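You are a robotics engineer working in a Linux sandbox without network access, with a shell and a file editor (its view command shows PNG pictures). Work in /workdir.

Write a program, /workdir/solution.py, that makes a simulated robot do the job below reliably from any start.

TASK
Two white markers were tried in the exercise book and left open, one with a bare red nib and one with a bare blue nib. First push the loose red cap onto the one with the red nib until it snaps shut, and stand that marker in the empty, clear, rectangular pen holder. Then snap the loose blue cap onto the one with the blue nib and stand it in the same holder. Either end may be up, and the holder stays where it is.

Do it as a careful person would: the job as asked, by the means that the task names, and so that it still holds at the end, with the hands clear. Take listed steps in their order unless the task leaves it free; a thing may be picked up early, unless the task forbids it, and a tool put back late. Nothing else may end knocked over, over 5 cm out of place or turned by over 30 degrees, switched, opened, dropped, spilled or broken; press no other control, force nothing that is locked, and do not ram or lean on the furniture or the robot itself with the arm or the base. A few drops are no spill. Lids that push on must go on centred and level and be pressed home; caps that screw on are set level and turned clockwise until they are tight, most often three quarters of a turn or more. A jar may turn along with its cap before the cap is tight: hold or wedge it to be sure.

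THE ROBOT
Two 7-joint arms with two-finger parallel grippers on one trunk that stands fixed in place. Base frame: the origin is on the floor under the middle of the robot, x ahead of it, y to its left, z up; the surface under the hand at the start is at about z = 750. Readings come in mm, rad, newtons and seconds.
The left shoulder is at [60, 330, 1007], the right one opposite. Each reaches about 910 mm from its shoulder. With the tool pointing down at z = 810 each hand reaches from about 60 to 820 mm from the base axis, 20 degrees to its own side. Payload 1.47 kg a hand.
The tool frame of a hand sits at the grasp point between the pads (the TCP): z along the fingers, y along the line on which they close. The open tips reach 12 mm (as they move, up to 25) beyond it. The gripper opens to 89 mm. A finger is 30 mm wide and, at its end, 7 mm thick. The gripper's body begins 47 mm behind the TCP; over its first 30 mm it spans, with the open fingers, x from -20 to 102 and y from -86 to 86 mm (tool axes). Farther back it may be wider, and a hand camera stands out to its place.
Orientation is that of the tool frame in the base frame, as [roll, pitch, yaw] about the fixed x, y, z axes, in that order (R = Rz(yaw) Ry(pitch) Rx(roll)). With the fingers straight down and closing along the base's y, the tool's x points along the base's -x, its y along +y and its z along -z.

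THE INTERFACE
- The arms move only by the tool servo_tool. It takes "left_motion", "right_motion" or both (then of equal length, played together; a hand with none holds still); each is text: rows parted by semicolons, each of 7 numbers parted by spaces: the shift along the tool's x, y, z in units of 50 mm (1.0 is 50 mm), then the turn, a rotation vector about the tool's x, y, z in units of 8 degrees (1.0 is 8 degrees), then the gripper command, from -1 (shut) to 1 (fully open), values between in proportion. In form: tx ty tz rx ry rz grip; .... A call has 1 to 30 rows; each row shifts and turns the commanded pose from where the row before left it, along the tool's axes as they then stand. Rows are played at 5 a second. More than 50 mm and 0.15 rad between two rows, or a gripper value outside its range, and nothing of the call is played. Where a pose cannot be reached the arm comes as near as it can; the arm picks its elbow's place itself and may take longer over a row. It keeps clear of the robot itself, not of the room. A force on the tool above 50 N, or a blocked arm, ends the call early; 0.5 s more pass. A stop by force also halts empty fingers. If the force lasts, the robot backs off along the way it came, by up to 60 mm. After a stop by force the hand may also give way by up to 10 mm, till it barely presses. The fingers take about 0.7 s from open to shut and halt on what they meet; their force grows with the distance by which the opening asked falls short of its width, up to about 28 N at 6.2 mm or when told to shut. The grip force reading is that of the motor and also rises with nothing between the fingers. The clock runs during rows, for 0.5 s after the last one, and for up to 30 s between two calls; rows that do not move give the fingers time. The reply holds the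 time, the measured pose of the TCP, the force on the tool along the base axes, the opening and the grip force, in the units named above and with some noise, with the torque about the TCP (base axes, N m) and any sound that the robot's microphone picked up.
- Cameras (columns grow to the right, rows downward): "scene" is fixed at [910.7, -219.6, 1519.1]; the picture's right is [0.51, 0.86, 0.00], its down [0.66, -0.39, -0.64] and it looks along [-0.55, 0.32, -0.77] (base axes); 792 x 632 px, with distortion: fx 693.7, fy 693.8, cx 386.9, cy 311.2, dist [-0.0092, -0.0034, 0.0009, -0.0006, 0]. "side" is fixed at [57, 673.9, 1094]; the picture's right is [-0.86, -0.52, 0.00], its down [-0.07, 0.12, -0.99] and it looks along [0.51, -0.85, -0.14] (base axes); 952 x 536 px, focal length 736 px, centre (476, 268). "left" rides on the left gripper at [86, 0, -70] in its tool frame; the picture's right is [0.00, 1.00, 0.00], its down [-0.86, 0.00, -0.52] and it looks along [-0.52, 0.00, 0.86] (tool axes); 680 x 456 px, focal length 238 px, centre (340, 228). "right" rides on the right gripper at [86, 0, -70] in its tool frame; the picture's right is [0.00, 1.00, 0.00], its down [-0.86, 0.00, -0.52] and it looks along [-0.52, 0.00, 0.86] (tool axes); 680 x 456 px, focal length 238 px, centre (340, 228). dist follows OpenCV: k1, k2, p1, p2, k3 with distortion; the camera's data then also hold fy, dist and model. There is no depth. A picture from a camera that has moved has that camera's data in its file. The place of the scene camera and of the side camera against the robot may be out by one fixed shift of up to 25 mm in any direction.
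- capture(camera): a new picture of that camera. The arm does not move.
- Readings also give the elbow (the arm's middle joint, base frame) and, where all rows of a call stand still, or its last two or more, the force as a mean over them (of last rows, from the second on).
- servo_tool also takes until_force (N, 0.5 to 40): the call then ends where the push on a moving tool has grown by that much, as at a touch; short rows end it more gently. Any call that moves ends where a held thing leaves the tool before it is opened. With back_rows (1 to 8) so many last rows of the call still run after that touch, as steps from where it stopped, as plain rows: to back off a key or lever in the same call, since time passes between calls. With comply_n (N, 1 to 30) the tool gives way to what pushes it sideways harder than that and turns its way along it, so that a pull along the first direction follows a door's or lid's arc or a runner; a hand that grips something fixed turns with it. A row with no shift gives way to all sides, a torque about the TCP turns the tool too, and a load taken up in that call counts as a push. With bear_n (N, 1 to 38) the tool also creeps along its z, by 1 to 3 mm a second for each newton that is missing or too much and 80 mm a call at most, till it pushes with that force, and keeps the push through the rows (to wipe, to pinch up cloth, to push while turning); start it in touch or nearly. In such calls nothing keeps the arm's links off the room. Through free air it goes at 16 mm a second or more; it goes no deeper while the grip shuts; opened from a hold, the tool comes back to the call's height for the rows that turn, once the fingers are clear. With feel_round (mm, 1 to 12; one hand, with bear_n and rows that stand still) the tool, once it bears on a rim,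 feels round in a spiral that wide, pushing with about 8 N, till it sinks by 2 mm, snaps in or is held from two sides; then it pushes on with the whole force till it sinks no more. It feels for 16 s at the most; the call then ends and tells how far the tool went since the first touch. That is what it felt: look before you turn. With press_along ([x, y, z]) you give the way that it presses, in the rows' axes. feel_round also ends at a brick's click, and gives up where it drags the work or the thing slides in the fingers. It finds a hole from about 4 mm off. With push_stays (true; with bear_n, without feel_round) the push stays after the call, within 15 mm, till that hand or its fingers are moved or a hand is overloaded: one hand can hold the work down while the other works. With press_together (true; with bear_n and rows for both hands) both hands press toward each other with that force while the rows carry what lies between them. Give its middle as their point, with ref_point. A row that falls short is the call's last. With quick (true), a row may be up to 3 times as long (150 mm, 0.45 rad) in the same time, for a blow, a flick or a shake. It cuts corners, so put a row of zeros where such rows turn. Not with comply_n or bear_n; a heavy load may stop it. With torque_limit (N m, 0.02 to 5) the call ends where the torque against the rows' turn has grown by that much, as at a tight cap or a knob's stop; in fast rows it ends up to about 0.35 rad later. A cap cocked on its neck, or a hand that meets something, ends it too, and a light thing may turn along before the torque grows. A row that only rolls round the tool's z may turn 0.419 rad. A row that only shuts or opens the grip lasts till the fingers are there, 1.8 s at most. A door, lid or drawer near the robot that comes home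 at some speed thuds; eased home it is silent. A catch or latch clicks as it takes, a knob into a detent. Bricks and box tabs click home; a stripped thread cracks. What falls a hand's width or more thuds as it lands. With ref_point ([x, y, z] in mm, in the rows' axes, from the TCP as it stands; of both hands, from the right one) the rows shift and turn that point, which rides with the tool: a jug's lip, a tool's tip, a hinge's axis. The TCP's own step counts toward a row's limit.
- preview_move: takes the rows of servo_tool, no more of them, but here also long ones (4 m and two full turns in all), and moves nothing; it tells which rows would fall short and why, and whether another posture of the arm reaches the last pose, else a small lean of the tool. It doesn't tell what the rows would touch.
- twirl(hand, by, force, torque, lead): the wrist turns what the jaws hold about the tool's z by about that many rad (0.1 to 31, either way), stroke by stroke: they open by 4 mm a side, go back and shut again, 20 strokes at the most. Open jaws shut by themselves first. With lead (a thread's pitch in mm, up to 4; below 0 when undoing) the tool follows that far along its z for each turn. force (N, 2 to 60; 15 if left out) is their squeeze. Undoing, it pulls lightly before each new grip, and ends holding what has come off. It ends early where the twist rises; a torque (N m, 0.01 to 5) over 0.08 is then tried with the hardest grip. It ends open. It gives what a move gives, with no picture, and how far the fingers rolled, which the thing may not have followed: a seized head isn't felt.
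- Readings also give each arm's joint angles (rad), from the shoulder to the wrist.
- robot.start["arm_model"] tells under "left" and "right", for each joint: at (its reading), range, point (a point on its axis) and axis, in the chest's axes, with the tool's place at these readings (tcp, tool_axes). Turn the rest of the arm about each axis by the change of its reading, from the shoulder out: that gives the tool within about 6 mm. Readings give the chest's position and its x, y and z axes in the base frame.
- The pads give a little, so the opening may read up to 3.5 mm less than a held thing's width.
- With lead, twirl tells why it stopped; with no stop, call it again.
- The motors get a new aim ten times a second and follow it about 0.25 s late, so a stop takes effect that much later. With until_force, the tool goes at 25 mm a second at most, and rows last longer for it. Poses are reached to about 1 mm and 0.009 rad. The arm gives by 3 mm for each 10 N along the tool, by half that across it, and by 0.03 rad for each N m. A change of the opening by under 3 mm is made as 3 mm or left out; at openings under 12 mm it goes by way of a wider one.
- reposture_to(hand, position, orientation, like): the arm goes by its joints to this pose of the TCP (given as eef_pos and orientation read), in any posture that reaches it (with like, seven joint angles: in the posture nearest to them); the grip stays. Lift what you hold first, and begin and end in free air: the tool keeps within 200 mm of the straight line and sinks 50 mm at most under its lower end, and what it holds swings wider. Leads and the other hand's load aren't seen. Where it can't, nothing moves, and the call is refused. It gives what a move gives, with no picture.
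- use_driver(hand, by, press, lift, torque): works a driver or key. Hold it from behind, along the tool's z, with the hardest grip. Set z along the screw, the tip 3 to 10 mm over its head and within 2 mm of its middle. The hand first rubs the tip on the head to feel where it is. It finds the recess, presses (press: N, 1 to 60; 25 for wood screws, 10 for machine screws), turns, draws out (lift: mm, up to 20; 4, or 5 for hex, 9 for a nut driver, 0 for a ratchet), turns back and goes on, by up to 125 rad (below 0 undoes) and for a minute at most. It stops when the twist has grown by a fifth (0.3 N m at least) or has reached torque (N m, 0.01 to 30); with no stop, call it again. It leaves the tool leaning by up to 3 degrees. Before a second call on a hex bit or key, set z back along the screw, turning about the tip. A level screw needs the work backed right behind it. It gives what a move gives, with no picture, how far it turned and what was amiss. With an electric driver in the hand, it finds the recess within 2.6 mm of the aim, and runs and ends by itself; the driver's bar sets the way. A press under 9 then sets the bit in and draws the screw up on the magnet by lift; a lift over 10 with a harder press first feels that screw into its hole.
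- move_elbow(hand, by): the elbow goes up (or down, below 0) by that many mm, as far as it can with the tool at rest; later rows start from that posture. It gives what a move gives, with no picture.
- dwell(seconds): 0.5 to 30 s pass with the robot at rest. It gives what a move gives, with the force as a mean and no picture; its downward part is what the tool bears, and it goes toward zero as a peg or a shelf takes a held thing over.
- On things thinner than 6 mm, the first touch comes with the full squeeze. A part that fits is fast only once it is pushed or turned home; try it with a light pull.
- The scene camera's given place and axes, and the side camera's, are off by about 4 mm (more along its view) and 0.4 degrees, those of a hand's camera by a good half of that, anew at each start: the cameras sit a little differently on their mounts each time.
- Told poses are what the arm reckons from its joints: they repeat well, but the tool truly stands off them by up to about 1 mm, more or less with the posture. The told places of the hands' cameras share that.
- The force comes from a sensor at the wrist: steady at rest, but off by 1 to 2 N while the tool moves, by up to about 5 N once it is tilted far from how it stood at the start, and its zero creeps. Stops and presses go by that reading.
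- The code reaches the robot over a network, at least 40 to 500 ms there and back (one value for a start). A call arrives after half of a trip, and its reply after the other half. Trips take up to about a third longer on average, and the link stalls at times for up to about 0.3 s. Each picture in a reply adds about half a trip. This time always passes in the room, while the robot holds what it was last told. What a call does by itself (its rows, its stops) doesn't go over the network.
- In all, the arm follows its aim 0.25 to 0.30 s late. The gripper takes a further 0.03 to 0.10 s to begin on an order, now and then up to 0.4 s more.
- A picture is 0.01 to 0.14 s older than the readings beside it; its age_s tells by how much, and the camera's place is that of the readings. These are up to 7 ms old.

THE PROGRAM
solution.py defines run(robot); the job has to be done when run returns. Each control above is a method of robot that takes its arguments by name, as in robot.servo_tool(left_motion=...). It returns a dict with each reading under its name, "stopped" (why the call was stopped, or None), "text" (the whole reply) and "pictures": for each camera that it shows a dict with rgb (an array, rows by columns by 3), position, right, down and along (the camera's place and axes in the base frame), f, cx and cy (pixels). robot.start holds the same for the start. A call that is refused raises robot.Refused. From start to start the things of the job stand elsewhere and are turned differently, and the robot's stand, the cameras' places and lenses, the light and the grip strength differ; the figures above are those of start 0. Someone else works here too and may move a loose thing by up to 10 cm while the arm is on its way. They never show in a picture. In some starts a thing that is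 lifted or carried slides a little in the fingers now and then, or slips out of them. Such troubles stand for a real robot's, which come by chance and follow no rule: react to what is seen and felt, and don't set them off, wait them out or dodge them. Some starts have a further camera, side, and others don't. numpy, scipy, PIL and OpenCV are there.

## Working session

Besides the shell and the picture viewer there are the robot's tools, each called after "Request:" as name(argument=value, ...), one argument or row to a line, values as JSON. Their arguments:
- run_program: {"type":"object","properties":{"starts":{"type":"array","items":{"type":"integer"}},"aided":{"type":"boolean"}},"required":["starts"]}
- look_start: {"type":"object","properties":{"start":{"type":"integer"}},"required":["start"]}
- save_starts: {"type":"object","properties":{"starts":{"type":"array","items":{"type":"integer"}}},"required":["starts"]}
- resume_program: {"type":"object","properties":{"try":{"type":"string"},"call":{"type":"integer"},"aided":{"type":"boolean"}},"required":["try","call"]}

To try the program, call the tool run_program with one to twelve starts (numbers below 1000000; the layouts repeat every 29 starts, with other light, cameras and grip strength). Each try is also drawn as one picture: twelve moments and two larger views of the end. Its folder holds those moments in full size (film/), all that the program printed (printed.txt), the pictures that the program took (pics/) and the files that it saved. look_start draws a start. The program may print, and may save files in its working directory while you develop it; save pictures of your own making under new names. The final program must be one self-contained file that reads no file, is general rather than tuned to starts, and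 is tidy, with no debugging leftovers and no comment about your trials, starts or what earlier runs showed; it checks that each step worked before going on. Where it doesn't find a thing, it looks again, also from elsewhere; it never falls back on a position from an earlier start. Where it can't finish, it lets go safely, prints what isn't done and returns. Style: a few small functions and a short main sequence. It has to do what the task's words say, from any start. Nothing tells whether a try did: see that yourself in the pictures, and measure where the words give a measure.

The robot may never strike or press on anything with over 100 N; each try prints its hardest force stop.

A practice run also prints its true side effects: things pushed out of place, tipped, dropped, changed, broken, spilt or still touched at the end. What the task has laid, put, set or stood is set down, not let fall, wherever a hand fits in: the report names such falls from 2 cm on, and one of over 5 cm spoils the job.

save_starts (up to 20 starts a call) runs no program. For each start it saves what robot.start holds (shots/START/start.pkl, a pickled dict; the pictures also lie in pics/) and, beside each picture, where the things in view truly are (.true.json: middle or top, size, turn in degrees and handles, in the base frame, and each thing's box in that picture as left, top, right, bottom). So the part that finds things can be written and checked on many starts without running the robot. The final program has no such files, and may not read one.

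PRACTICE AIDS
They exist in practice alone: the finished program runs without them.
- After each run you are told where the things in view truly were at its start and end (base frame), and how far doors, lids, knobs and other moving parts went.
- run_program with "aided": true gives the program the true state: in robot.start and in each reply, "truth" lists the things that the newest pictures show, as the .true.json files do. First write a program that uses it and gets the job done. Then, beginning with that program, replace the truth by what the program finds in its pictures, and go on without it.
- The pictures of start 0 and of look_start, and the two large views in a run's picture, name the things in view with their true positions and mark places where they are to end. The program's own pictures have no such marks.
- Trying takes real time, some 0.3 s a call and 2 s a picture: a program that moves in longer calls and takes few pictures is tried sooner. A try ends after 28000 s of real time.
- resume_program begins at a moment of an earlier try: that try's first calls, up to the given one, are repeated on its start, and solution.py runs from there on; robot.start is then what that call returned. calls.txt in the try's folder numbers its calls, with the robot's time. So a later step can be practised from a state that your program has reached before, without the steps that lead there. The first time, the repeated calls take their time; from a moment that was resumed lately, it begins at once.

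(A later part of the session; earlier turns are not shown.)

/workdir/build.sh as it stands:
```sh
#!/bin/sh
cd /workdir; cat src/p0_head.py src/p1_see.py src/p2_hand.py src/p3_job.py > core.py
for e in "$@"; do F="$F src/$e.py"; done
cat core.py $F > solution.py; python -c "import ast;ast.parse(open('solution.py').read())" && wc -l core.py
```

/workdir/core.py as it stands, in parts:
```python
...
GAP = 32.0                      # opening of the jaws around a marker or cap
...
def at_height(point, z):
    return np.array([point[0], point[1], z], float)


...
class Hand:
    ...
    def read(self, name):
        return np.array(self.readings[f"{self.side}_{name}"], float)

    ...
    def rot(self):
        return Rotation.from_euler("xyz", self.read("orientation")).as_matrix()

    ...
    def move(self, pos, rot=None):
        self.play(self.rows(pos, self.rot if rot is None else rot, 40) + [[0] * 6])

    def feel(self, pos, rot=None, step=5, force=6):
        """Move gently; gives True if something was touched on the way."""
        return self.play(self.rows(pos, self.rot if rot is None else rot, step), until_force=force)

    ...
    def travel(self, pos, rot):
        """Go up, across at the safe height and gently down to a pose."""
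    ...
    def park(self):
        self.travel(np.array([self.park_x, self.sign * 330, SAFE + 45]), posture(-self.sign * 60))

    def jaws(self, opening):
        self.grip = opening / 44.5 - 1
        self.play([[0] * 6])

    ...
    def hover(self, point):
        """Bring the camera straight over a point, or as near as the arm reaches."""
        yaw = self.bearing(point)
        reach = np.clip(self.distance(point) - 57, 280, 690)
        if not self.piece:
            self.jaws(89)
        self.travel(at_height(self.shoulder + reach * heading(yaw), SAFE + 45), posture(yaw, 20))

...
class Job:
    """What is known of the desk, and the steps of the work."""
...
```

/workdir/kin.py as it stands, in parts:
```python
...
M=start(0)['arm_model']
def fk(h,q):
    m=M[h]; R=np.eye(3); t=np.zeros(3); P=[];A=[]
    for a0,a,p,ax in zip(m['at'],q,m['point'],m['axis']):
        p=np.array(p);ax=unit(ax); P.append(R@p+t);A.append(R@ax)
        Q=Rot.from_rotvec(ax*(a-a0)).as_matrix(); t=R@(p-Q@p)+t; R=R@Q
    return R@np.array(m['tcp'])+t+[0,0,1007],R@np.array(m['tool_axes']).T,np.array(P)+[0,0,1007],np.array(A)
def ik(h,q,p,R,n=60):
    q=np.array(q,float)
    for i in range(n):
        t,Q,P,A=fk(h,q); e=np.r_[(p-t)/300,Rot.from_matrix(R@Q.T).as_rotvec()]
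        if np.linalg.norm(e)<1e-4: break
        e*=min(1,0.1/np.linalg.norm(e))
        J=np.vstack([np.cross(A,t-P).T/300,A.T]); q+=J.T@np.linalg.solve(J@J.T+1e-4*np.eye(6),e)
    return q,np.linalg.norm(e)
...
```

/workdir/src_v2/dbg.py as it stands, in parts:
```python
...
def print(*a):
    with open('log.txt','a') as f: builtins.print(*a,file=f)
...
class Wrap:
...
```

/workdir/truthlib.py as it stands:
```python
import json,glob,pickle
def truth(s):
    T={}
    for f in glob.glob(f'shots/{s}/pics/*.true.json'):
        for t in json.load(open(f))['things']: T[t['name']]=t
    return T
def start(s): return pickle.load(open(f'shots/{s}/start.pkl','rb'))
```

```bash
cd /workdir && for s in 16 4; do echo == $s; cut -c1-220 runs/019_start$s/log.txt | grep -v '^      v'; done
```

```text
== 16
  found pen holder [564.1 -82.6 750. ] err [0.1 0.4] 0
  found red marker [ 639.8 -199.6  758. ] err [-0.   0.9  0. ] tilt 90/90 yaw 172/117.0
  chose right [ 558.4 -189.4  779.7] [ -17.8    0.  -164. ] room 14
  grab right red marker 16.0 err [-0.3  3.2  0. ] tilt 90/90 yaw 172/-108.0 t 54.0 call 26
  found red cap [601.2 150.1 750. ] err [1.2 0.1 0. ] tilt 0/0 yaw 0/-90.0
  chose left [601.2 150.1 789. ] [-180.    0.  180.] room 95
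  grab left red cap 15.0 err [ 1.2 -0.5  0. ] tilt 0/0 yaw 0/-90.0 t 80.9 call 40
  chose right [ 420.1 -158.9  836.1] [-94.7   0.  -90. ] room 53
  feel right True left [ 0.1  0.4 20.5] foot [ 419.7 -159.4  754.5] F [ 2.  -2.3  0. ]
  refit red marker v8 score 0.60 [-1.5 -1.1  0. ] err [ 0.4 -0.7  0.9] tilt 16/16 yaw 84/-96.0
  refit red cap v8 score 0.72 [1.9 0.  2.6] err [ 2.7 -1.7  0.5] tilt 19/15 yaw 99/-126.0
  feel left True left [ 0.9  6.4 23.3] foot [ 423.3 -125.   881.3] F [ 0.   0.4 -0.1]
the red cap does not slide over the nib
  found pen holder [563.9 -82.6 750. ] err [-0.1  0.4] 0
  chose right [ 419.7 -157.8  837.6] [-82.7   0.  -90. ] room 50
  feel right True left [ 0.1  0.5 18.9] foot [ 420.1 -160.1  752.9] F [ 1.8 -2.8 -0.4]
  refit red marker v11 score 0.53 [ 0.2 -0.4  0. ] err [-0.3  0.1  0.9] tilt 16/16 yaw 98/-85.0
  refit red cap v11 score 0.74 [0. 0. 0.] err [ 2.9 -1.6  0.1] tilt 16/14 yaw 98/-112.0
  feel left True left [1.5 1.7 7.1] foot [ 417.6 -128.7  864.9] F [ 0.5 -0.7  0. ]
  feel left True left [0.4 2.4 9.6] foot  F [-0.1  0.1 -0.2]
    ! 196.6 snap None
  press True 22 [-3.2  7.7 22.8] [-3.1  7.5 22.8] [-3.1  8.6 23.7] [-0.3 -0.1 -0.8] [ 411.7 -106.6  936.4]
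  grab left capped red marker 13.9 err [-0.5  0.1  0.9] tilt 16/17 yaw 98/-84.0 t 207.3 call 104
    ! 210.2 None stopped in row 3 (right hand): the arm was blocked (forearm on something outside); the commanded pose is now the measured one
stopped in row 3 (right hand): the arm was blocked (forearm on something outside); the commanded pose is now the measured one
    ! 223.3 None stopped in row 2 (right hand): the arm was blocked; the commanded pose is now the measured one
stopped in row 2 (right hand): the arm was blocked; the commanded pose is now the measured one
    ! 224.6 None stopped in row 2 (right hand): the arm was blocked; the commanded pose is now the measured one
stopped in row 2 (right hand): the arm was blocked; the commanded pose is now the measured one
  found pen holder [564.6 -82.8 750. ] err [0.6 0.2] 0
  chose left [ 575.6  -67.5 1075.2] [ 142.4    0.  -149.6] room 63
  refit capped red marker v14 score 0.50 [0.  2.2 0.4] err [ 1.6  0.6 -1.4] tilt 1/2 yaw 128/-99.0
  feel left True left [-0.1 -0.  13.9] foot [582.3 -72.7 751.9] F [-0.3  0.  -0.2]
  feel left False left [-0.1 -0.4  0.4] foot [582.4 -73.8 754.3] F [-0.5  0.  -0.9]
  found pen holder [564.6 -82.8 750. ] err [0.6 0.2] -0
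  in holder [ 42.1  -0.  135. ] [[594.0, -79.0, 824.0], 12] t 287.4
  found pen holder [564.5 -83.  750. ] err [0.5 0. ] 0
  found blue marker [ 480.8 -179.1  759. ] err [0.7 0.9 0. ] tilt 90/90 yaw 87/86.0
  chose right [ 482.9 -118.   779.7] [-102.8    0.  -164. ] room 3
  grab right blue marker 18.0 err [1.8 0.7 0. ] tilt 90/90 yaw 87/167.0 t 312.2 call 153
  found blue cap [480.9 119.6 750. ] err [0.9 0.6 0.5] tilt 0/0 yaw 0/-90.0
  chose left [480.9 119.6 789. ] [-180.    0.  180.] room 124
  grab left blue cap 19.7 err [ 0.9 -0.4  0.5] tilt 0/0 yaw 0/-90.0 t 337.7 call 167
  chose right [400.5 -84.3 815.3] [-83.7   0.  -90. ] room 50
  feel right True left [ 1.1  0.2 19.8] foot [401.  -80.1 753.8] F [ 1.5 -2.5 -0.9]
  refit blue marker v23 score 0.54 [-1.1  0.  -0.8] err [ 0.4 -1.1  0.7] tilt 18/16 yaw 96/-88.0
  refit blue cap v23 score 0.74 [1.9 0.8 1.2] err [ 2.  -1.3  0.1] tilt 17/16 yaw 103/-116.0
  feel left True left [-1.   7.9 24.5] foot [397.6 -49.5 860.1] F [-0.5  0.6  0.3]
the blue cap does not slide over the nib
  found pen holder [564.2 -83.1 750. ] err [ 0.2 -0.1] 0
  chose right [ 420.  -121.4  815.5] [-89.7  -0.  -90. ] room 60
the right elbow hangs too low to go down to the desk
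  found pen holder [563.8 -83.1 750. ] err [-0.2 -0.1] 0
  chose right [ 419.9 -161.4  815.5] [-94.7   0.  -90. ] room 88
the right elbow hangs too low to go down to the desk
  found pen holder [564.2 -82.8 750. ] err [0.2 0.2] 0
  chose right [ 400.4 -101.3  815.5] [-73.9   0.  -90. ] room 50
the right elbow hangs too low to go down to the desk
  found pen holder [564.2 -82.8 750. ] err [0.2 0.2] 0
  chose right [ 420.2 -141.4  815.5] [-80.2   0.  -90. ] room 60
the right elbow hangs too low to go down to the desk
  found pen holder [563.9 -82.8 750. ] err [-0.1  0.2] 0
  chose right [400.1  18.6 815.5] [-86.2   0.  -90. ] room 55
the right elbow hangs too low to go down to the desk
  found pen holder [564.2 -83.1 750. ] err [ 0.2 -0.1] 0
  chose right [400.7 278.8 815.5] [-59.1   0.  -90. ] room 55
the right elbow hangs too low to go down to the desk
Not done: the blue marker is not capped and standing in the holder.
  feel right False left [0.7 0.2 1.4] foot [ 469.4 -177.6  761.1] F [-0.2 -1.4  1.6]
  feel left False left [0.1 0.2 2.2] foot [483.7 119.9 749.5] F [-0.8  0.3  2.3]
END t 527.7 calls 240
== 4
  found pen holder [548.6  -1.6 750. ] err [0.6 0.4] -0
  found red marker [ 641.  -249.1  758. ] err [1.1 1.1 0. ] tilt 90/90 yaw 172/117.0
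  chose right [ 548.8 -237.   776.5] [ -7.5   0.  180. ] room 46
  grab right red marker 15.5 err [-0.9  0.3  0. ] tilt 90/90 yaw 172/-97.0 t 51.5 call 27
  found red cap [598.9 101.1 750. ] err [-1.1  1.1  0. ] tilt 0/0 yaw 0/-90.0
  chose left [598.9 101.1 789. ] [-135.    0.  180.] room 22
  grab left red cap 14.7 err [0.7 0.3 0. ] tilt 0/0 yaw 0/-90.0 t 74.8 call 40
  chose right [ 418.5 -178.3  846.1] [-94.7   0.  -90. ] room 48
  feel right True left [-0.4 -0.1 17. ] foot [ 419.4 -160.3  750.9] F [ 0.5 -3.3  3.5]
  refit red marker v8 score 0.66 [-0.4  0.8  0. ] err [-0.4  0.8  0.1] tilt 0/0 yaw 59/-95.0
  refit red cap v8 score 0.72 [0.4 0.4 3.3] err [ 1.6 -1.2  0.3] tilt 7/0 yaw 143/-169.0
  feel left True left [-0.2 -0.4 24.5] foot [ 419.5 -159.4  884.1] F [0.2 0.  0.5]
the red cap does not slide over the nib
  found pen holder [548.8  -1.1 750. ] err [0.8 0.9] -0
  chose right [ 400.6 -139.2  846.5] [-88.3   0.  -90. ] room 47
  feel right True left [ 0.6  0.7 16.7] foot [ 400.7 -119.3  750.7] F [ 1.1 -2.8  3.4]
  refit red marker v11 score 0.63 [ 0.2 -0.4  0.2] err [-0.5  0.8  0.4] tilt 0/0 yaw -91/-88.0
  refit red cap v11 score 0.73 [ 0.  -0.2  0.9] err [ 1.7 -0.4  0.3] tilt 2/5 yaw 144/-164.0
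  feel left True left [-0.1 -0.  24.5] foot [ 400.4 -119.3  884.4] F [ 0.2 -0.1  0.4]
the red cap does not slide over the nib
  found pen holder [548.8  -1.5 750. ] err [0.8 0.5] -0
  chose right [ 402.9 -179.   846.4] [-81.5   0.  -90.3] room 44
  feel right True left [-0.8  0.3 16.9] foot [ 399.  -159.7  750.9] F [ 0.7 -2.6  3.4]
  refit red marker v14 score 0.58 [0. 0. 0.] err [0.1 1.2 0.4] tilt 0/0 yaw 1/-81.0
  refit red cap v14 score 0.72 [0. 0. 0.] err [ 2.   0.2 -0. ] tilt 0/6 yaw -35/-157.0
  feel left True left [-0.3 -0.3 24.4] foot [ 398.9 -160.   884.4] F [ 0.7 -0.5  0.4]
the red cap does not slide over the nib
  found pen holder [548.8  -1.1 750. ] err [0.8 0.9] -0
  chose right [402.1 -99.1 846.4] [-83.7   0.  -90.3] room 37
  feel right True left [-0.2 -0.1 16.7] foot [399.6 -80.2 750.7] F [ 1.1 -2.7  3.6]
  refit red marker v17 score 0.58 [0. 0. 0.] err [-0.3  1.   0.2] tilt 0/0 yaw 1/-84.0
  refit red cap v17 score 0.76 [0.  0.2 0. ] err [ 1.1 -0.3 -0.4] tilt 0/5 yaw 21/-159.0
  feel left True left [ 0.1 -0.4  8.1] foot [400.  -80.3 867.8] F [ 1.8 -0.5  0.7]
  feel left True left [0.2 0.4 8.4] foot  F [ 0.2 -0.2  0.6]
    ! 267.5 snap None
  press True 18 [-1.4  1.3 18.8] [-1.5  1.2 20.3] [-1.8  2.3 20.8] [0.1 0.2 0.1] [398.5 -78.4 941.5]
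  grab left capped red marker 13.7 err [-0.4  1.1  0.3] tilt 0/0 yaw 23/-84.0 t 274.6 call 141
  chose left [ 538.8  -17.4 1075.2] [ 144.    0. -162.] room 63
  refit capped red marker v19 score 0.65 [ 0.4  2.8 -0.4] err [-0.   0.3 -2.1] tilt 1/0 yaw -38/-96.0
  feel left True left [-0.   0.1 13.2] foot [542.  -18.1 751.2] F [0.6 0.  1. ]
  feel left False left [-0.3  0.1 -0.5] foot [540.9 -17.4 752.9] F [ 0.1 -0.2 -0.1]
  found pen holder [547.2  -1.1 750. ] err [-0.8  0.9] 0
  in holder [ 12.9 -41.7 135. ] [[550.0, -31.0, 823.0], 15] t 331.2
  found pen holder [548.9  -0.8 750. ] err [0.9 1.2] 0
  found blue marker [ 481.2 -228.9  759. ] err [1. 1. 0.] tilt 90/90 yaw 87/86.0
  chose right [ 484.6 -157.   776.5] [-92.8   0.  180. ] room 22
  grab right blue marker 17.6 err [-1.1  0.8  0. ] tilt 90/90 yaw 87/7.0 t 353.5 call 183
  found blue cap [479.4  70.7 750. ] err [-0.6  1.7  0.5] tilt 0/0 yaw 0/-90.0
  chose left [475.8  70.7 792. ] [ 180.    0. -165.] room 24
  grab left blue cap 19.5 err [0.7 0.3 0.5] tilt 0/0 yaw 0/-91.0 t 373.4 call 196
  chose right [441.  -97.2 823.5] [-86.7   0.  -90. ] room 61
  feel right True left [ 0.5  0.4 17.1] foot [440.6 -79.6 751.1] F [ 1.2 -2.7  3. ]
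  refit blue marker v28 score 0.73 [-0.2  0.8  0. ] err [-0.5  1.   0.9] tilt 0/0 yaw 130/-87.0
  refit blue cap v28 score 0.83 [0.8 0.2 0.4] err [ 1.1 -0.1  0.4] tilt 1/0 yaw 146/-117.0
  feel left True left [-0.2 -0.2  7.4] foot [440.2 -79.4 844.4] F [ 1.5 -1.6  1.7]
  feel left True left [ 0.5 -0.4  8.5] foot  F [0.7 0.2 0.9]
    ! 425.4 snap None
  press True 12 [-0.7  1.1 12.2] [-0.6  1.1 12.2] [-1.1  2.7 13.7] [0.2 0.  0.4] [439.6 -79.  921.9]
  grab left capped blue marker 19.1 err [-0.1  0.2  0.7] tilt 0/0 yaw -70/-87.0 t 434.6 call 233
  chose left [ 550.7   20.9 1052.3] [ 147.8    0.  -161.9] room 53
  refit capped blue marker v30 score 0.73 [0.  2.6 0. ] err [-0.1 -0.4 -2.4] tilt 0/0 yaw 3/-92.0
  feel left True left [ 0.1 -0.2 13.1] foot [553.6  18.5 751. ] F [0.5 0.2 0.8]
  feel left False left [0.4 0.7 0.4] foot [554.3  18.8 753.5] F [ 0.8 -0.1 -0.3]
  found pen holder [549.2   1.1 750. ] err [1.2 1.1] 0
  in holder [ -7.9  34.7 113.5] [[547.0, 28.0, 814.0], 10] t 493.3
END t 495.9 calls 262
```

```bash
cd /workdir && sed -n 40,75p runs/019_start4/calls.txt | cut -c1-250; ls runs/019_start4 | head -60; cat kin.py; cat off.py
```

```text
40 74.8 s servo_tool
41 76.7 s servo_tool
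42 80.3 s servo_tool
43 81.1 s preview_move
44 82.3 s servo_tool
45 86.2 s servo_tool
46 87.2 s servo_tool
47 93.6 s servo_tool
48 97.1 s servo_tool
49 100.7 s servo_tool
50 101.5 s servo_tool
51 101.6 s capture
52 101.7 s capture
53 103.9 s servo_tool
54 107.8 s servo_tool
55 108.9 s servo_tool
56 112.3 s servo_tool
57 114.1 s servo_tool
58 118.0 s servo_tool
59 119.2 s servo_tool
60 120.2 s servo_tool
61 122.7 s servo_tool
62 123.7 s servo_tool
63 123.8 s capture
64 126.4 s preview_move
65 127.6 s servo_tool
66 131.7 s servo_tool
67 138.3 s servo_tool
68 141.8 s servo_tool
69 145.1 s servo_tool
70 145.9 s servo_tool
71 146.0 s capture
72 146.1 s capture
73 148.6 s servo_tool
74 152.3 s servo_tool
75 153.3 s servo_tool
calls.txt
film
film.png
log.txt
pics
printed.txt
solution.py
v01_r_survey.pkl
v02_l_survey.pkl
v03_r_look_at.pkl
v04_r_look_at.pkl
v05_r_pick.pkl
v06_l_look_at.pkl
v07_l_pick.pkl
v08_l_put_cap_on.pkl
v09_r_put_cap_on.pkl
v10_r_look_at.pkl
v11_l_put_cap_on.pkl
v12_r_put_cap_on.pkl
v13_r_look_at.pkl
v14_l_put_cap_on.pkl
v15_r_put_cap_on.pkl
v16_r_look_at.pkl
v17_l_put_cap_on.pkl
v18_r_put_cap_on.pkl
v19_l_stand_in_holder.pkl
v20_r_stand_in_holder.pkl
v21_l_look_at.pkl
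v22_r_look_at.pkl
v23_r_look_at.pkl
v24_r_look_at.pkl
v25_r_pick.pkl
v26_l_look_at.pkl
v27_l_pick.pkl
v28_l_put_cap_on.pkl
v29_r_put_cap_on.pkl
v30_l_stand_in_holder.pkl
v31_r_stand_in_holder.pkl
v32_r_look_at.pkl
v33_l_look_at.pkl
from explib import *; from truthlib import *
M=start(0)['arm_model']
def fk(h,q):
    m=M[h]; R=np.eye(3); t=np.zeros(3); P=[];A=[]
    for a0,a,p,ax in zip(m['at'],q,m['point'],m['axis']):
        p=np.array(p);ax=unit(ax); P.append(R@p+t);A.append(R@ax)
        Q=Rot.from_rotvec(ax*(a-a0)).as_matrix(); t=R@(p-Q@p)+t; R=R@Q
    return R@np.array(m['tcp'])+t+[0,0,1007],R@np.array(m['tool_axes']).T,np.array(P)+[0,0,1007],np.array(A)
def ik(h,q,p,R,n=60):
    q=np.array(q,float)
    for i in range(n):
        t,Q,P,A=fk(h,q); e=np.r_[(p-t)/300,Rot.from_matrix(R@Q.T).as_rotvec()]
        if np.linalg.norm(e)<1e-4: break
        e*=min(1,0.1/np.linalg.norm(e))
        J=np.vstack([np.cross(A,t-P).T/300,A.T]); q+=J.T@np.linalg.solve(J@J.T+1e-4*np.eye(6),e)
    return q,np.linalg.norm(e)
def ori(yaw,tilt): return down(yaw)@Rot.from_rotvec([0,np.radians(tilt),0]).as_matrix()
if __name__=='__main__':
    print(fk('right',[0.962, 0.305, -0.717, 2.641, 2.382, 1.518, -2.82])[:2]); print(ori(60,90))
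    for yaw in (30,60,90,110):
      for tilt in (45,70,90,105):
        q=[1.091, 0.253, -0.878, 2.032, 0.241, 0.965, -1.48]
        for s in np.linspace(0,1,20):
            q,e=ik('right',q,np.array([540,-200,900])*(1-s)+s*np.array([520,-30,930.]),ori(90+(yaw-90)*s,tilt*s))
        print(yaw,tilt,q,'%.3f'%e,fk('right',q)[2][[3,4]].round().ravel())
import sys,numpy as np
from core import *
from truthlib import truth,start
np.set_printoptions(precision=0,suppress=True,linewidth=200)
class Fake:
    def __init__(s,n): s.start=start(n)
    def preview_move(s,**k): return {}
def setup(n):
    j=Job(Fake(n)); T=truth(n); T0=truth(0)
    h=T['pen holder']; j.holder.place=Box(at_height(h['centre'],DESK),h['yaw'])
    off=np.subtract(T['blue big-tank marker']['centre'],T0['blue big-tank marker']['centre'])
    for pen,nm,a in zip(j.pens,('red whiteboard marker','blue big-tank marker'),(172,87)):
        pen.marker.place=Rod(T0[nm]['centre']+off-pen.marker.length/2*heading(a),heading(a))
        pen.cap.place=Rod(at_height(T0[nm+' cap']['centre']+off,DESK),UP)
    grid=np.mgrid[320:700:20,-300:301:20,DESK:DESK+1].reshape(3,-1).T; e=380+off[0]
    j.bare=grid[(grid[:,0]>e+24)&((grid[:,0]<e+270)|(grid[:,1]<-200+off[1]))]
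    for h in j.hands: h.park_x=j.bare[:,0].min()+140
    return j
class Stop(Exception): pass
def take(j,hand,piece):
    pos,rot=j.choose(hand,grips(piece,piece.place),14,piece); r=j.room(hand.points(pos,rot),piece); rod=piece.place
    hand.load=Rod((rod.foot-pos)@rot*(1,0,1),unit(rod.axis@rot*(1,0,1))); hand.piece=piece; piece.place=None
    return r
if __name__=='__main__':
  for n in range(29):
    j=setup(n); out=[]
    for pen in j.pens:
        j.chosen=[]
        try:
            a=take(j,j.steady,pen.marker); b=take(j,j.capper,pen.cap)
            def tr(*a): raise Stop
            j.steady.travel=tr
            try: j.stand_up(j.steady)
            except Stop: pass
            pos,rot=j.chosen[-1]; spot=pos+rot@j.steady.load.foot; yaw=azimuth(rot[:,1])+90
            cp=j.capper.pose_for(Rod(spot+pen.seat*UP,UP),yaw-120)
            out.append('%3.0f %3.0f | %s turn %3.0f room %3.0f capper %3.0f'%(a,b,spot[:2],yaw-j.steady.bearing(spot),j.room(j.steady.points(pos,rot),None),j.room(j.capper.points(*cp),None)))
        except Trouble as t: out.append(str(t))
        j.steady.piece=j.capper.piece=None
        foot,lean=j.slot(); j.filled.append(foot+135*lean-j.holder.place.foot)
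    print(n,j.holder.place.foot[:2],'   ||  '.join(out))
```

View /workdir/runs/019_start6/film.png

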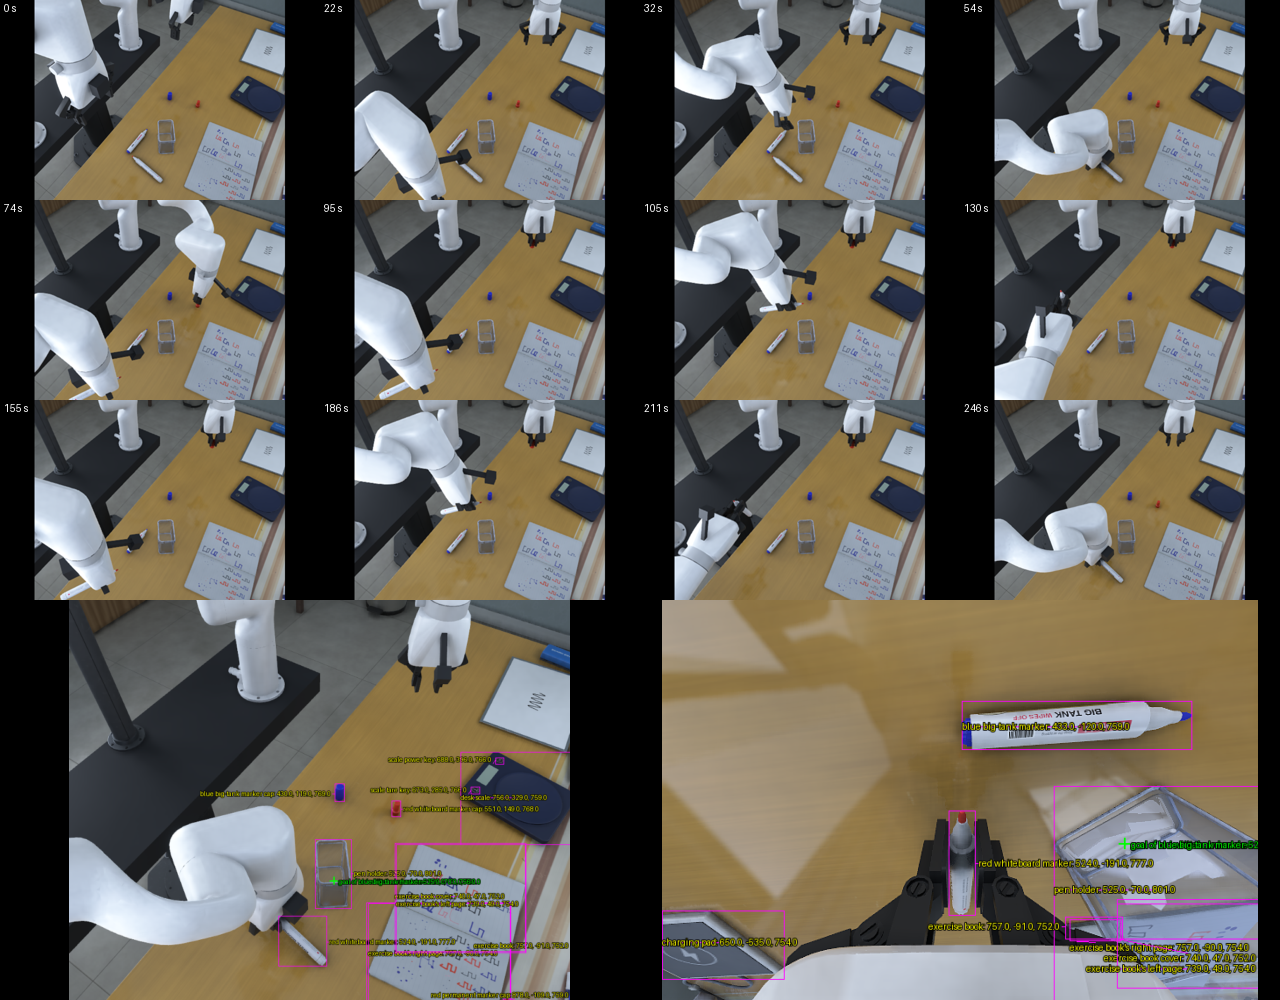

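```bash
cd /workdir && cat > k3.py <<'E'
from kin import *
import core
np.set_printoptions(precision=2,suppress=True,linewidth=200)
for h in ('left','right'):
    print(h,M[h]['range']); print(np.array(M[h]['point']).round()); print(np.array(M[h]['axis']).round(2)); print(M[h]['at'])
rng=np.array(M['right']['range'])
from scipy.spatial.transform import Rotation as RR
def sols(p,R,n=150):
    out=[]
    for i in range(n):
        q=np.random.uniform(rng[:,0],rng[:,1]); q,e=ik('right',q,p,R,120)
        q=(q+np.pi)%(2*np.pi)-np.pi
        for k in range(7):
            if q[k]<rng[k,0]: q[k]+=2*np.pi
            elif q[k]>rng[k,1]: q[k]-=2*np.pi
        if e<1e-3 and (q>=rng[:,0]).all() and (q<=rng[:,1]).all(): out.append((fk('right',q)[2][3],q))
    return sorted(out,key=lambda s:-s[0][2])
for p,y in (((364.6,-158,851),-75.6),((420,-159,836),-94.7)):
    print(p,y)
    for e,q in sols(np.array(p),RR.from_euler('ZXY',[y,0,-90],degrees=True).as_matrix())[::3]: print(e.round(),q)
E
python k3.py
```

```text
left [[-3.05433, 3.05433], [-2.02458, 2.05949], [-3.05433, 3.05433], [-0.05236, 3.15905], [-3.05433, 3.05433], [-1.65806, 3.10669], [-3.05433, 3.05433]]
[[ 60. 330.   0.]
 [ 60. 330.   0.]
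 [-16. 484. 237.]
 [ 21. 459. 265.]
 [283. 246. 359.]
 [283. 246. 359.]
 [340. 195. 262.]]
[[ 0.    0.   -1.  ]
 [ 0.9   0.44  0.  ]
 [ 0.26 -0.53 -0.81]
 [ 0.66  0.71 -0.25]
 [-0.74  0.67 -0.06]
 [ 0.67  0.74  0.  ]
 [-0.    0.    1.  ]]
[1.11143, -0.62675, -0.43371, 2.09474, -0.24958, 1.62612, -2.40332]
right [[-3.05433, 3.05433], [-2.02458, 2.05949], [-3.05433, 3.05433], [-0.05236, 3.15905], [-3.05433, 3.05433], [-1.65806, 3.10669], [-3.05433, 3.05433]]
[[  60. -330.    0.]
 [  60. -330.    0.]
 [   4. -421.  273.]
 [  44. -391.  291.]
 [ 314. -172.  338.]
 [ 314. -172.  338.]
 [ 372. -123.  241.]]
[[ 0.    0.    1.  ]
 [-0.85  0.52  0.  ]
 [-0.19 -0.31  0.93]
 [-0.64  0.76  0.12]
 [ 0.76  0.65 -0.09]
 [-0.65  0.76  0.  ]
 [-0.    0.   -1.  ]]
[1.02102, -0.37176, -0.34627, 2.00887, -0.12374, 1.4851, -2.43404]
(364.6, -158, 851) -75.6
[ 244. -383. 1235.] [ 2.83 -0.52 -3.04  2.36  1.11  1.64 -2.88]
[ 255. -329. 1232.] [ 0.08  0.54 -0.29  2.35  1.2   1.81 -2.95]
[ 230. -437. 1227.] [-0.68  0.58  0.48  2.38  1.    1.48 -2.81]
[ 263. -276. 1217.] [-2.74 -0.64  2.53  2.33  1.28  1.98 -3.  ]
[ 268. -232. 1196.] [-2.53 -0.75  2.31  2.32  1.36  2.14 -3.04]
[ 193. -532. 1180.] [ 1.98 -0.84 -2.21  2.42  0.74  1.19 -2.6 ]
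[ 183. -551. 1163.] [-1.24  0.91  0.99  2.43  0.66  1.13 -2.54]
[ 333. -383. 1112.] [-0.2   1.03  0.02  2.05 -2.01 -1.58  0.06]
[ 308. -472. 1090.] [ 2.55 -1.12 -2.71  2.   -2.27 -1.3   0.29]
[ 301. -487. 1082.] [-0.67  1.16  0.51  1.99 -2.34 -1.25  0.35]
[ 290. -509. 1066.] [-0.77  1.22  0.63  1.97 -2.44 -1.18  0.45]
[ 281. -524. 1053.] [-0.84  1.28  0.71  1.95 -2.53 -1.13  0.54]
[ 266. -544. 1027.] [ 2.2  -1.39 -2.29  1.93 -2.7  -1.07  0.7 ]
[ 254. -556. 1005.] [-1.01  1.48  0.96  1.92 -2.84 -1.03  0.84]
[248. -99. 999.] [ 1.06  1.56 -1.34  2.34  1.89  2.96 -2.98]
[  70. -615.  921.] [ 1.44 -1.8  -1.99  2.45 -0.42  1.01 -1.67]
[ 199. -558.  876.] [ 1.92 -2.01 -1.71  1.94  2.67 -1.08  1.61]
[ 192. -107.  860.] [ 1.22  2.01 -1.1   2.38 -2.13  3.07 -1.19]
(420, -159, 836) -94.7
[ 248. -378. 1233.] [-0.26  0.53  0.03  2.42  1.42  1.58 -2.95]
[ 245. -392. 1232.] [ 2.78 -0.54 -3.01  2.42  1.4   1.53 -2.95]
[ 242. -403. 1231.] [ 2.7  -0.54 -2.92  2.42  1.38  1.49 -2.94]
[ 233. -434. 1226.] [-0.65  0.58  0.42  2.43  1.32  1.39 -2.92]
[ 262. -305. 1224.] [-2.9  -0.59  2.68  2.42  1.55  1.83 -2.97]
[ 222. -467. 1216.] [-0.85  0.64  0.61  2.44  1.26  1.28 -2.89]
[ 270. -213. 1182.] [-2.46 -0.82  2.25  2.42  1.73  2.16 -2.95]
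[ 191. -537. 1175.] [-1.18  0.85  0.92  2.46  1.06  1.01 -2.79]
[ 181. -555. 1159.] [ 1.89 -0.93 -2.16  2.47  0.99  0.94 -2.75]
[ 169. -574. 1138.] [ 1.82 -1.02 -2.1   2.48  0.9   0.86 -2.68]
[ 329. -414. 1104.] [ 2.82 -1.06 -3.05  2.12 -1.76 -1.48 -0.02]
[ 311. -464. 1094.] [ 2.6  -1.11 -2.84  2.1  -1.9  -1.3   0.04]
[ 297. -493. 1082.] [ 2.47 -1.15 -2.72  2.09 -1.99 -1.2   0.1 ]
[ 287. -512. 1072.] [-0.76  1.19  0.5   2.08 -2.07 -1.12  0.15]
[ 279. -523. 1064.] [-0.82  1.23  0.55  2.07 -2.12 -1.07  0.19]
[ 250. -105. 1051.] [-2.11 -1.35  1.95  2.48  2.25  2.69 -2.68]
[ 104. -624. 1014.] [ 1.56 -1.47 -2.01  2.54  0.22  0.59 -2.19]
[ 100. -625. 1006.] [-1.6   1.5   1.12  2.55  0.17  0.58 -2.15]
[ 221. -579.  984.] [-1.14  1.54  0.93  1.98 -2.69 -0.8   0.68]
[ 220. -580.  982.] [-1.15  1.55  0.94  1.98 -2.71 -0.8   0.7 ]
[ 218. -581.  979.] [ 1.99 -1.56 -2.19  1.98 -2.74 -0.79  0.72]
[219. -82. 969.] [-1.98 -1.63  1.98  2.54  2.88  2.86 -2.22]
[ 206. -585.  958.] [ 1.94 -1.65 -2.1   1.96 -2.91 -0.76  0.89]
[  65. -619.  937.] [ 1.43 -1.73 -2.06  2.54 -0.3   0.6  -1.81]
[  35. -594.  872.] [ 1.3  -1.96 -2.11  2.51 -0.68  0.72 -1.53]
```

```bash
cd /workdir && cat > src/x_elbow.py <<'E'


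def run(robot):
    job=Job(robot); h=job.steady; L=job.capper
    def st(n): print('  ',n,h.pos,'elbow',h.read('elbow'),np.round(h.read('joint angles'),2).tolist())
    L.park(); h.park_x=500; h.park(); st('park'); h.jaws(GAP)
    for (p,y) in (((364.6,-158,851),-75.6),((420,-159,836),-94.7),((479.6,-118.3,845.8),-91.3),((400,18.6,845),-86),((440,-97,845),-70)):
      for frm in ('park','hover'):
        print(p,y,frm)
        p=np.array(p,float); R=Rotation.from_euler('ZXY',[y,0,-90],degrees=True).as_matrix()
        try:
            if frm=='park': h.park()
            else: h.hover(np.array([540,-70,750.])); h.jaws(GAP)
            st(frm)
            h.travel(at_height(p,1000),R); st('above')
            if frm=='hover':
                r=RB[0].move_elbow(hand='right',by=400); h.readings.update(r); st('elbow up')
            h.move(at_height(p,960)); st('960')
            h.feel(at_height(p,930)); st('930')
            h.move(h.pos-60*h.rot[:,2]); st('back')
        except Trouble as t: print(t)
_run=run
def run(robot):
    RB[0]=Wrap(robot)
    try: _run(RB[0])
    except Exception: print(traceback.format_exc())
E
./build.sh dbg x_elbow
```

```text
793 core.py
```

Request:
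run_program(
  starts=[3],
  aided=true,
)

```text
start 3: the program ran to its end; ended at 189 s after 96 calls; force stops 0; side effects: none; picture: runs/020_start3/film.png
truly, at the start (base frame, mm): red whiteboard marker middle [620.0, -191.0, 758.0], turned 117.0 degrees; pen holder middle [657.0, 85.0, 801.0], turned 90.0 degrees; blue big-tank marker middle [533.0, -120.0, 759.0], turned 86.0 degrees; blue big-tank marker cap middle [530.0, 119.0, 769.0], turned -90.0 degrees
truly, at the end (base frame, mm): red whiteboard marker middle [620.0, -191.0, 758.0], turned 117.0 degrees; pen holder middle [657.0, 85.0, 801.0], turned 90.0 degrees; blue big-tank marker middle [533.0, -120.0, 759.0], turned 86.0 degrees; blue big-tank marker cap middle [530.0, 119.0, 769.0], turned -90.0 degrees; red whiteboard marker cap middle [650.0, 150.0, 768.0], turned -90.0 degrees; right desk drawer middle [629.0, -220.0, 652.0], slid to 0.0 (shut 0.0, open 320.0); left desk drawer middle [629.0, 500.0, 652.0], slid to 0.0 (shut 0.0, open 320.0); desk scale middle [856.0, 329.0, 759.0], turned -98.0 degrees; exercise book's right page middle [857.0, -90.0, 754.0], its own corners [[744.0, -35.0, 752.0], [761.0, -171.0, 754.0], [970.0, -145.0, 753.0], [952.0, -8.0, 752.0]], 100% lying open; exercise book middle [857.0, -91.0, 752.0], turned -83.0 degrees
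truly, parts that move: scale tare key slides from 0 (shut) to 2 (open) mm: -0 at the start, -0 to -0 on the way, -0 at the end; scale power key slides from 0 (shut) to 2 (open) mm: -0 at the start, -0 to -0 on the way, -0 at the end; left desk drawer slides from 0 (shut) to 320 (open) mm: 0 at the start, 0 to 0 on the way, 0 at the end; right desk drawer slides from 0 (shut) to 320 (open) mm: 0 at the start, 0 to 0 on the way, 0 at the end; exercise book cover turns from 180 (shut) to 0 (open) degrees: 0 at the start, 0 to 0 on the way, 0 at the end
```

```bash
cd /workdir && cat runs/020_start3/log.txt
```

```text
   park [ 500.3 -330.2  960.1] elbow [  89.1 -386.9 1298. ] [1.2, -0.22, -1.14, 2.15, -0.22, 1.09, -0.87]
(364.6, -158, 851) -75.6 park
   park [ 500.2 -330.1  960.1] elbow [  89.1 -386.9 1298. ] [1.2, -0.22, -1.14, 2.15, -0.22, 1.09, -0.87]
   above [ 363.5 -158.4  998.9] elbow [  72.  -627.  1024.3] [1.44, -1.51, -1.59, 2.58, 0.06, 0.96, -1.65]
   960 [ 365.3 -158.5  960.2] elbow [  77.2 -626.9 1017.9] [1.45, -1.51, -1.7, 2.56, 0.01, 0.96, -1.72]
   930 [ 364.8 -158.3  930.4] elbow [  82.  -626.9 1013.1] [1.47, -1.52, -1.78, 2.55, -0.03, 0.95, -1.77]
   back [ 379.6 -216.4  930.1] elbow [  62.2 -628.1 1016.9] [1.4, -1.5, -1.77, 2.42, -0.02, 1.14, -1.78]
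[ 364.6 -158.   851. ] -75.6 hover
   hover [490.2 -96.8 959.4] elbow [  74.9 -335.1 1304.1] [0.77, -0.15, -0.27, 2.34, -0.07, 0.59, 0.05]
   above [ 364.7 -158.5  999.6] elbow [  73.  -627.1 1028.1] [1.44, -1.5, -1.59, 2.57, 0.08, 0.96, -1.66]
   elbow up [ 365.1 -157.9  999.7] elbow [ 120.  -389.  1293.1] [1.75, -0.17, -1.96, 2.46, 1.1, 1.72, -2.52]
   960 [ 363.5 -157.8  959.5] elbow [ 140.9 -434.9 1274. ] [1.87, -0.35, -2.06, 2.47, 1.01, 1.56, -2.56]
   930 [ 365.1 -158.4  930.6] elbow [ 157.9 -464.1 1254.1] [1.93, -0.48, -2.12, 2.46, 0.95, 1.45, -2.58]
   back [ 380.4 -217.2  930.7] elbow [ 156.  -481.1 1244.9] [1.9, -0.52, -2.23, 2.35, 0.82, 1.56, -2.54]
(420, -159, 836) -94.7 park
   park [ 499.7 -330.2  959.6] elbow [ 124.9 -128.1 1215.9] [1.5, 0.82, -1.83, 2.1, 0.8, 1.39, -1.67]
   above [ 419.8 -158.5 1000.6] elbow [ 107.9 -332.9 1300.9] [1.86, 0.03, -2.1, 2.56, 1.46, 1.69, -2.54]
   960 [ 420.1 -159.1  959.5] elbow [ 131.1 -392.9 1289. ] [1.94, -0.19, -2.15, 2.55, 1.37, 1.5, -2.64]
   930 [ 420.5 -159.2  930.6] elbow [ 148.9 -429.9 1273. ] [1.98, -0.34, -2.19, 2.54, 1.31, 1.38, -2.69]
   back [ 415.  -219.5  930.5] elbow [ 140.  -443.  1271.1] [1.9, -0.35, -2.29, 2.49, 1.15, 1.48, -2.66]
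[ 420. -159.  836.] -94.7 hover
   hover [489.9 -96.8 960.7] elbow [  -3.   -79.1 1155.2] [2.01, 1.1, -1.89, 2.23, 1.27, 1.27, -0.83]
   above [ 420.3 -158.8 1000. ] elbow [ 107.  -331.8 1301.1] [1.9, 0.04, -2.14, 2.56, 1.46, 1.68, -2.55]
   elbow up [ 420.2 -158.8  999.8] elbow [ 107.  -331.8 1301.1] [1.9, 0.04, -2.14, 2.56, 1.46, 1.68, -2.55]
   960 [ 419.4 -158.8  959.7] elbow [ 128.9 -393.1 1290. ] [1.91, -0.19, -2.12, 2.56, 1.37, 1.49, -2.64]
   930 [ 420.1 -158.9  929.5] elbow [ 149.1 -428.  1272.9] [1.98, -0.34, -2.19, 2.54, 1.32, 1.38, -2.7]
   back [ 415.6 -219.4  929.6] elbow [ 139.  -442.  1270.9] [1.9, -0.34, -2.29, 2.5, 1.16, 1.48, -2.67]
(479.6, -118.3, 845.8) -91.3 park
   park [ 500.2 -329.7  959.5] elbow [ 118.9 -140.  1229. ] [1.53, 0.76, -1.82, 2.11, 0.75, 1.34, -1.63]
   above [ 478.9 -118.3  999.1] elbow [ 155. -427. 1272.] [1.99, -0.37, -2.0, 2.33, 1.35, 1.32, -2.46]
   960 [ 480.1 -118.6  960.1] elbow [ 180.1 -451.1 1251.2] [2.08, -0.5, -2.1, 2.32, 1.29, 1.24, -2.53]
   930 [ 479.7 -118.5  930.2] elbow [ 198.1 -468.  1231.9] [2.13, -0.6, -2.14, 2.31, 1.25, 1.18, -2.58]
   back [ 477.4 -178.   930.2] elbow [ 181.1 -477.9 1235. ] [2.04, -0.58, -2.22, 2.29, 1.13, 1.3, -2.55]
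[ 479.6 -118.3  845.8] -91.3 hover
   hover [490.2 -96.2 960.1] elbow [  -4.   -92.1 1174. ] [2.04, 1.02, -1.87, 2.24, 1.22, 1.19, -0.8]
   above [ 479.8 -118.   999.9] elbow [ 154.9 -430.  1271. ] [1.97, -0.38, -1.99, 2.33, 1.34, 1.31, -2.46]
   elbow up [ 479.5 -118.1  999.9] elbow [ 159.  -358.1 1286.1] [2.66, -0.18, -2.74, 2.33, 1.48, 1.55, -2.49]
   960 [ 479.7 -118.6  959.5] elbow [ 187.1 -378.1 1272. ] [2.6, -0.31, -2.66, 2.31, 1.44, 1.49, -2.58]
   930 [ 480.5 -118.1  930.8] elbow [ 204.9 -403.9 1256.1] [2.49, -0.42, -2.54, 2.3, 1.4, 1.4, -2.64]
   back [ 478.5 -178.1  930.7] elbow [ 195.  -428.8 1253.1] [2.33, -0.44, -2.54, 2.28, 1.25, 1.47, -2.61]
(400, 18.6, 845) -86 park
   park [ 499.4 -329.2  959.7] elbow [  87. -283. 1300.] [2.04, 0.19, -2.09, 2.16, 0.18, 1.08, -1.19]
   above [ 400.    18.6 1000.8] elbow [ 129.8 -326.  1295.8] [2.58, -0.08, -2.26, 2.47, 1.74, 1.38, -2.55]
   960 [400.4  18.7 959.9] elbow [ 174.1 -352.8 1281.1] [2.59, -0.26, -2.26, 2.46, 1.69, 1.28, -2.67]
   930 [400.3  18.1 929.4] elbow [ 203.  -365.1 1266. ] [2.64, -0.38, -2.31, 2.44, 1.66, 1.23, -2.75]
   back [404.1 -41.5 929.7] elbow [ 187.  -375.1 1271.9] [2.53, -0.32, -2.39, 2.48, 1.52, 1.35, -2.72]
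[400.   18.6 845. ] -86 hover
   hover [489.3 -96.6 960. ] elbow [  -1.  -147.1 1233.9] [2.16, 0.74, -1.84, 2.26, 0.99, 0.95, -0.69]
   above [ 400.    18.8 1000. ] elbow [ 129.9 -328.  1296. ] [2.53, -0.09, -2.21, 2.47, 1.74, 1.37, -2.55]
   elbow up [400.   18.7 999.9] elbow [ 129.9 -328.  1296. ] [2.53, -0.08, -2.21, 2.47, 1.74, 1.37, -2.55]
   960 [399.8  19.3 959.5] elbow [ 171.9 -349.  1282. ] [2.62, -0.25, -2.29, 2.46, 1.7, 1.29, -2.67]
   930 [399.5  18.1 930.4] elbow [ 200.9 -364.  1266.9] [2.63, -0.38, -2.3, 2.44, 1.66, 1.23, -2.75]
   back [404.2 -42.4 930.4] elbow [ 185.1 -374.  1274. ] [2.53, -0.32, -2.39, 2.48, 1.52, 1.35, -2.72]
(440, -97, 845) -70 park
   park [ 499.8 -329.7  960.4] elbow [  89.  -255.9 1294.1] [1.86, 0.28, -1.94, 2.16, 0.3, 1.1, -1.28]
   above [ 440.1  -96.9 1000.5] elbow [ 197.2 -408.9 1259. ] [2.38, -0.42, -2.34, 2.14, 1.11, 1.58, -2.39]
   960 [439.7 -96.8 959.6] elbow [ 219.1 -421.  1241.9] [2.42, -0.52, -2.37, 2.14, 1.06, 1.51, -2.45]
   930 [440.  -97.1 930.3] elbow [ 235.  -429.2 1226.9] [2.45, -0.6, -2.41, 2.13, 1.03, 1.47, -2.49]
   back [ 460.2 -154.   930.9] elbow [ 234.9 -447.1 1217.1] [2.4, -0.64, -2.47, 2.03, 0.93, 1.58, -2.46]
[440. -97. 845.] -70 hover
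   hover [489.  -97.1 959.6] elbow [  -1.9 -138.9 1227. ] [2.14, 0.77, -1.84, 2.26, 1.02, 0.98, -0.7]
   above [440.3 -97.7 999.5] elbow [ 198.2 -398.9 1261.9] [2.45, -0.4, -2.42, 2.14, 1.13, 1.62, -2.41]
   elbow up [440.1 -98.  999.6] elbow [ 198.1 -370.8 1267. ] [2.69, -0.34, -2.69, 2.13, 1.2, 1.7, -2.44]
   960 [440.2 -96.2 960.4] elbow [ 219.8 -395.  1248.9] [2.59, -0.46, -2.56, 2.13, 1.13, 1.6, -2.49]
   930 [439.1 -96.2 930.2] elbow [ 236.2 -423.  1229.1] [2.48, -0.59, -2.44, 2.13, 1.05, 1.49, -2.51]
   back [ 460.2 -153.7  929.7] elbow [ 238. -441. 1219.] [2.44, -0.63, -2.52, 2.03, 0.95, 1.6, -2.48]
```

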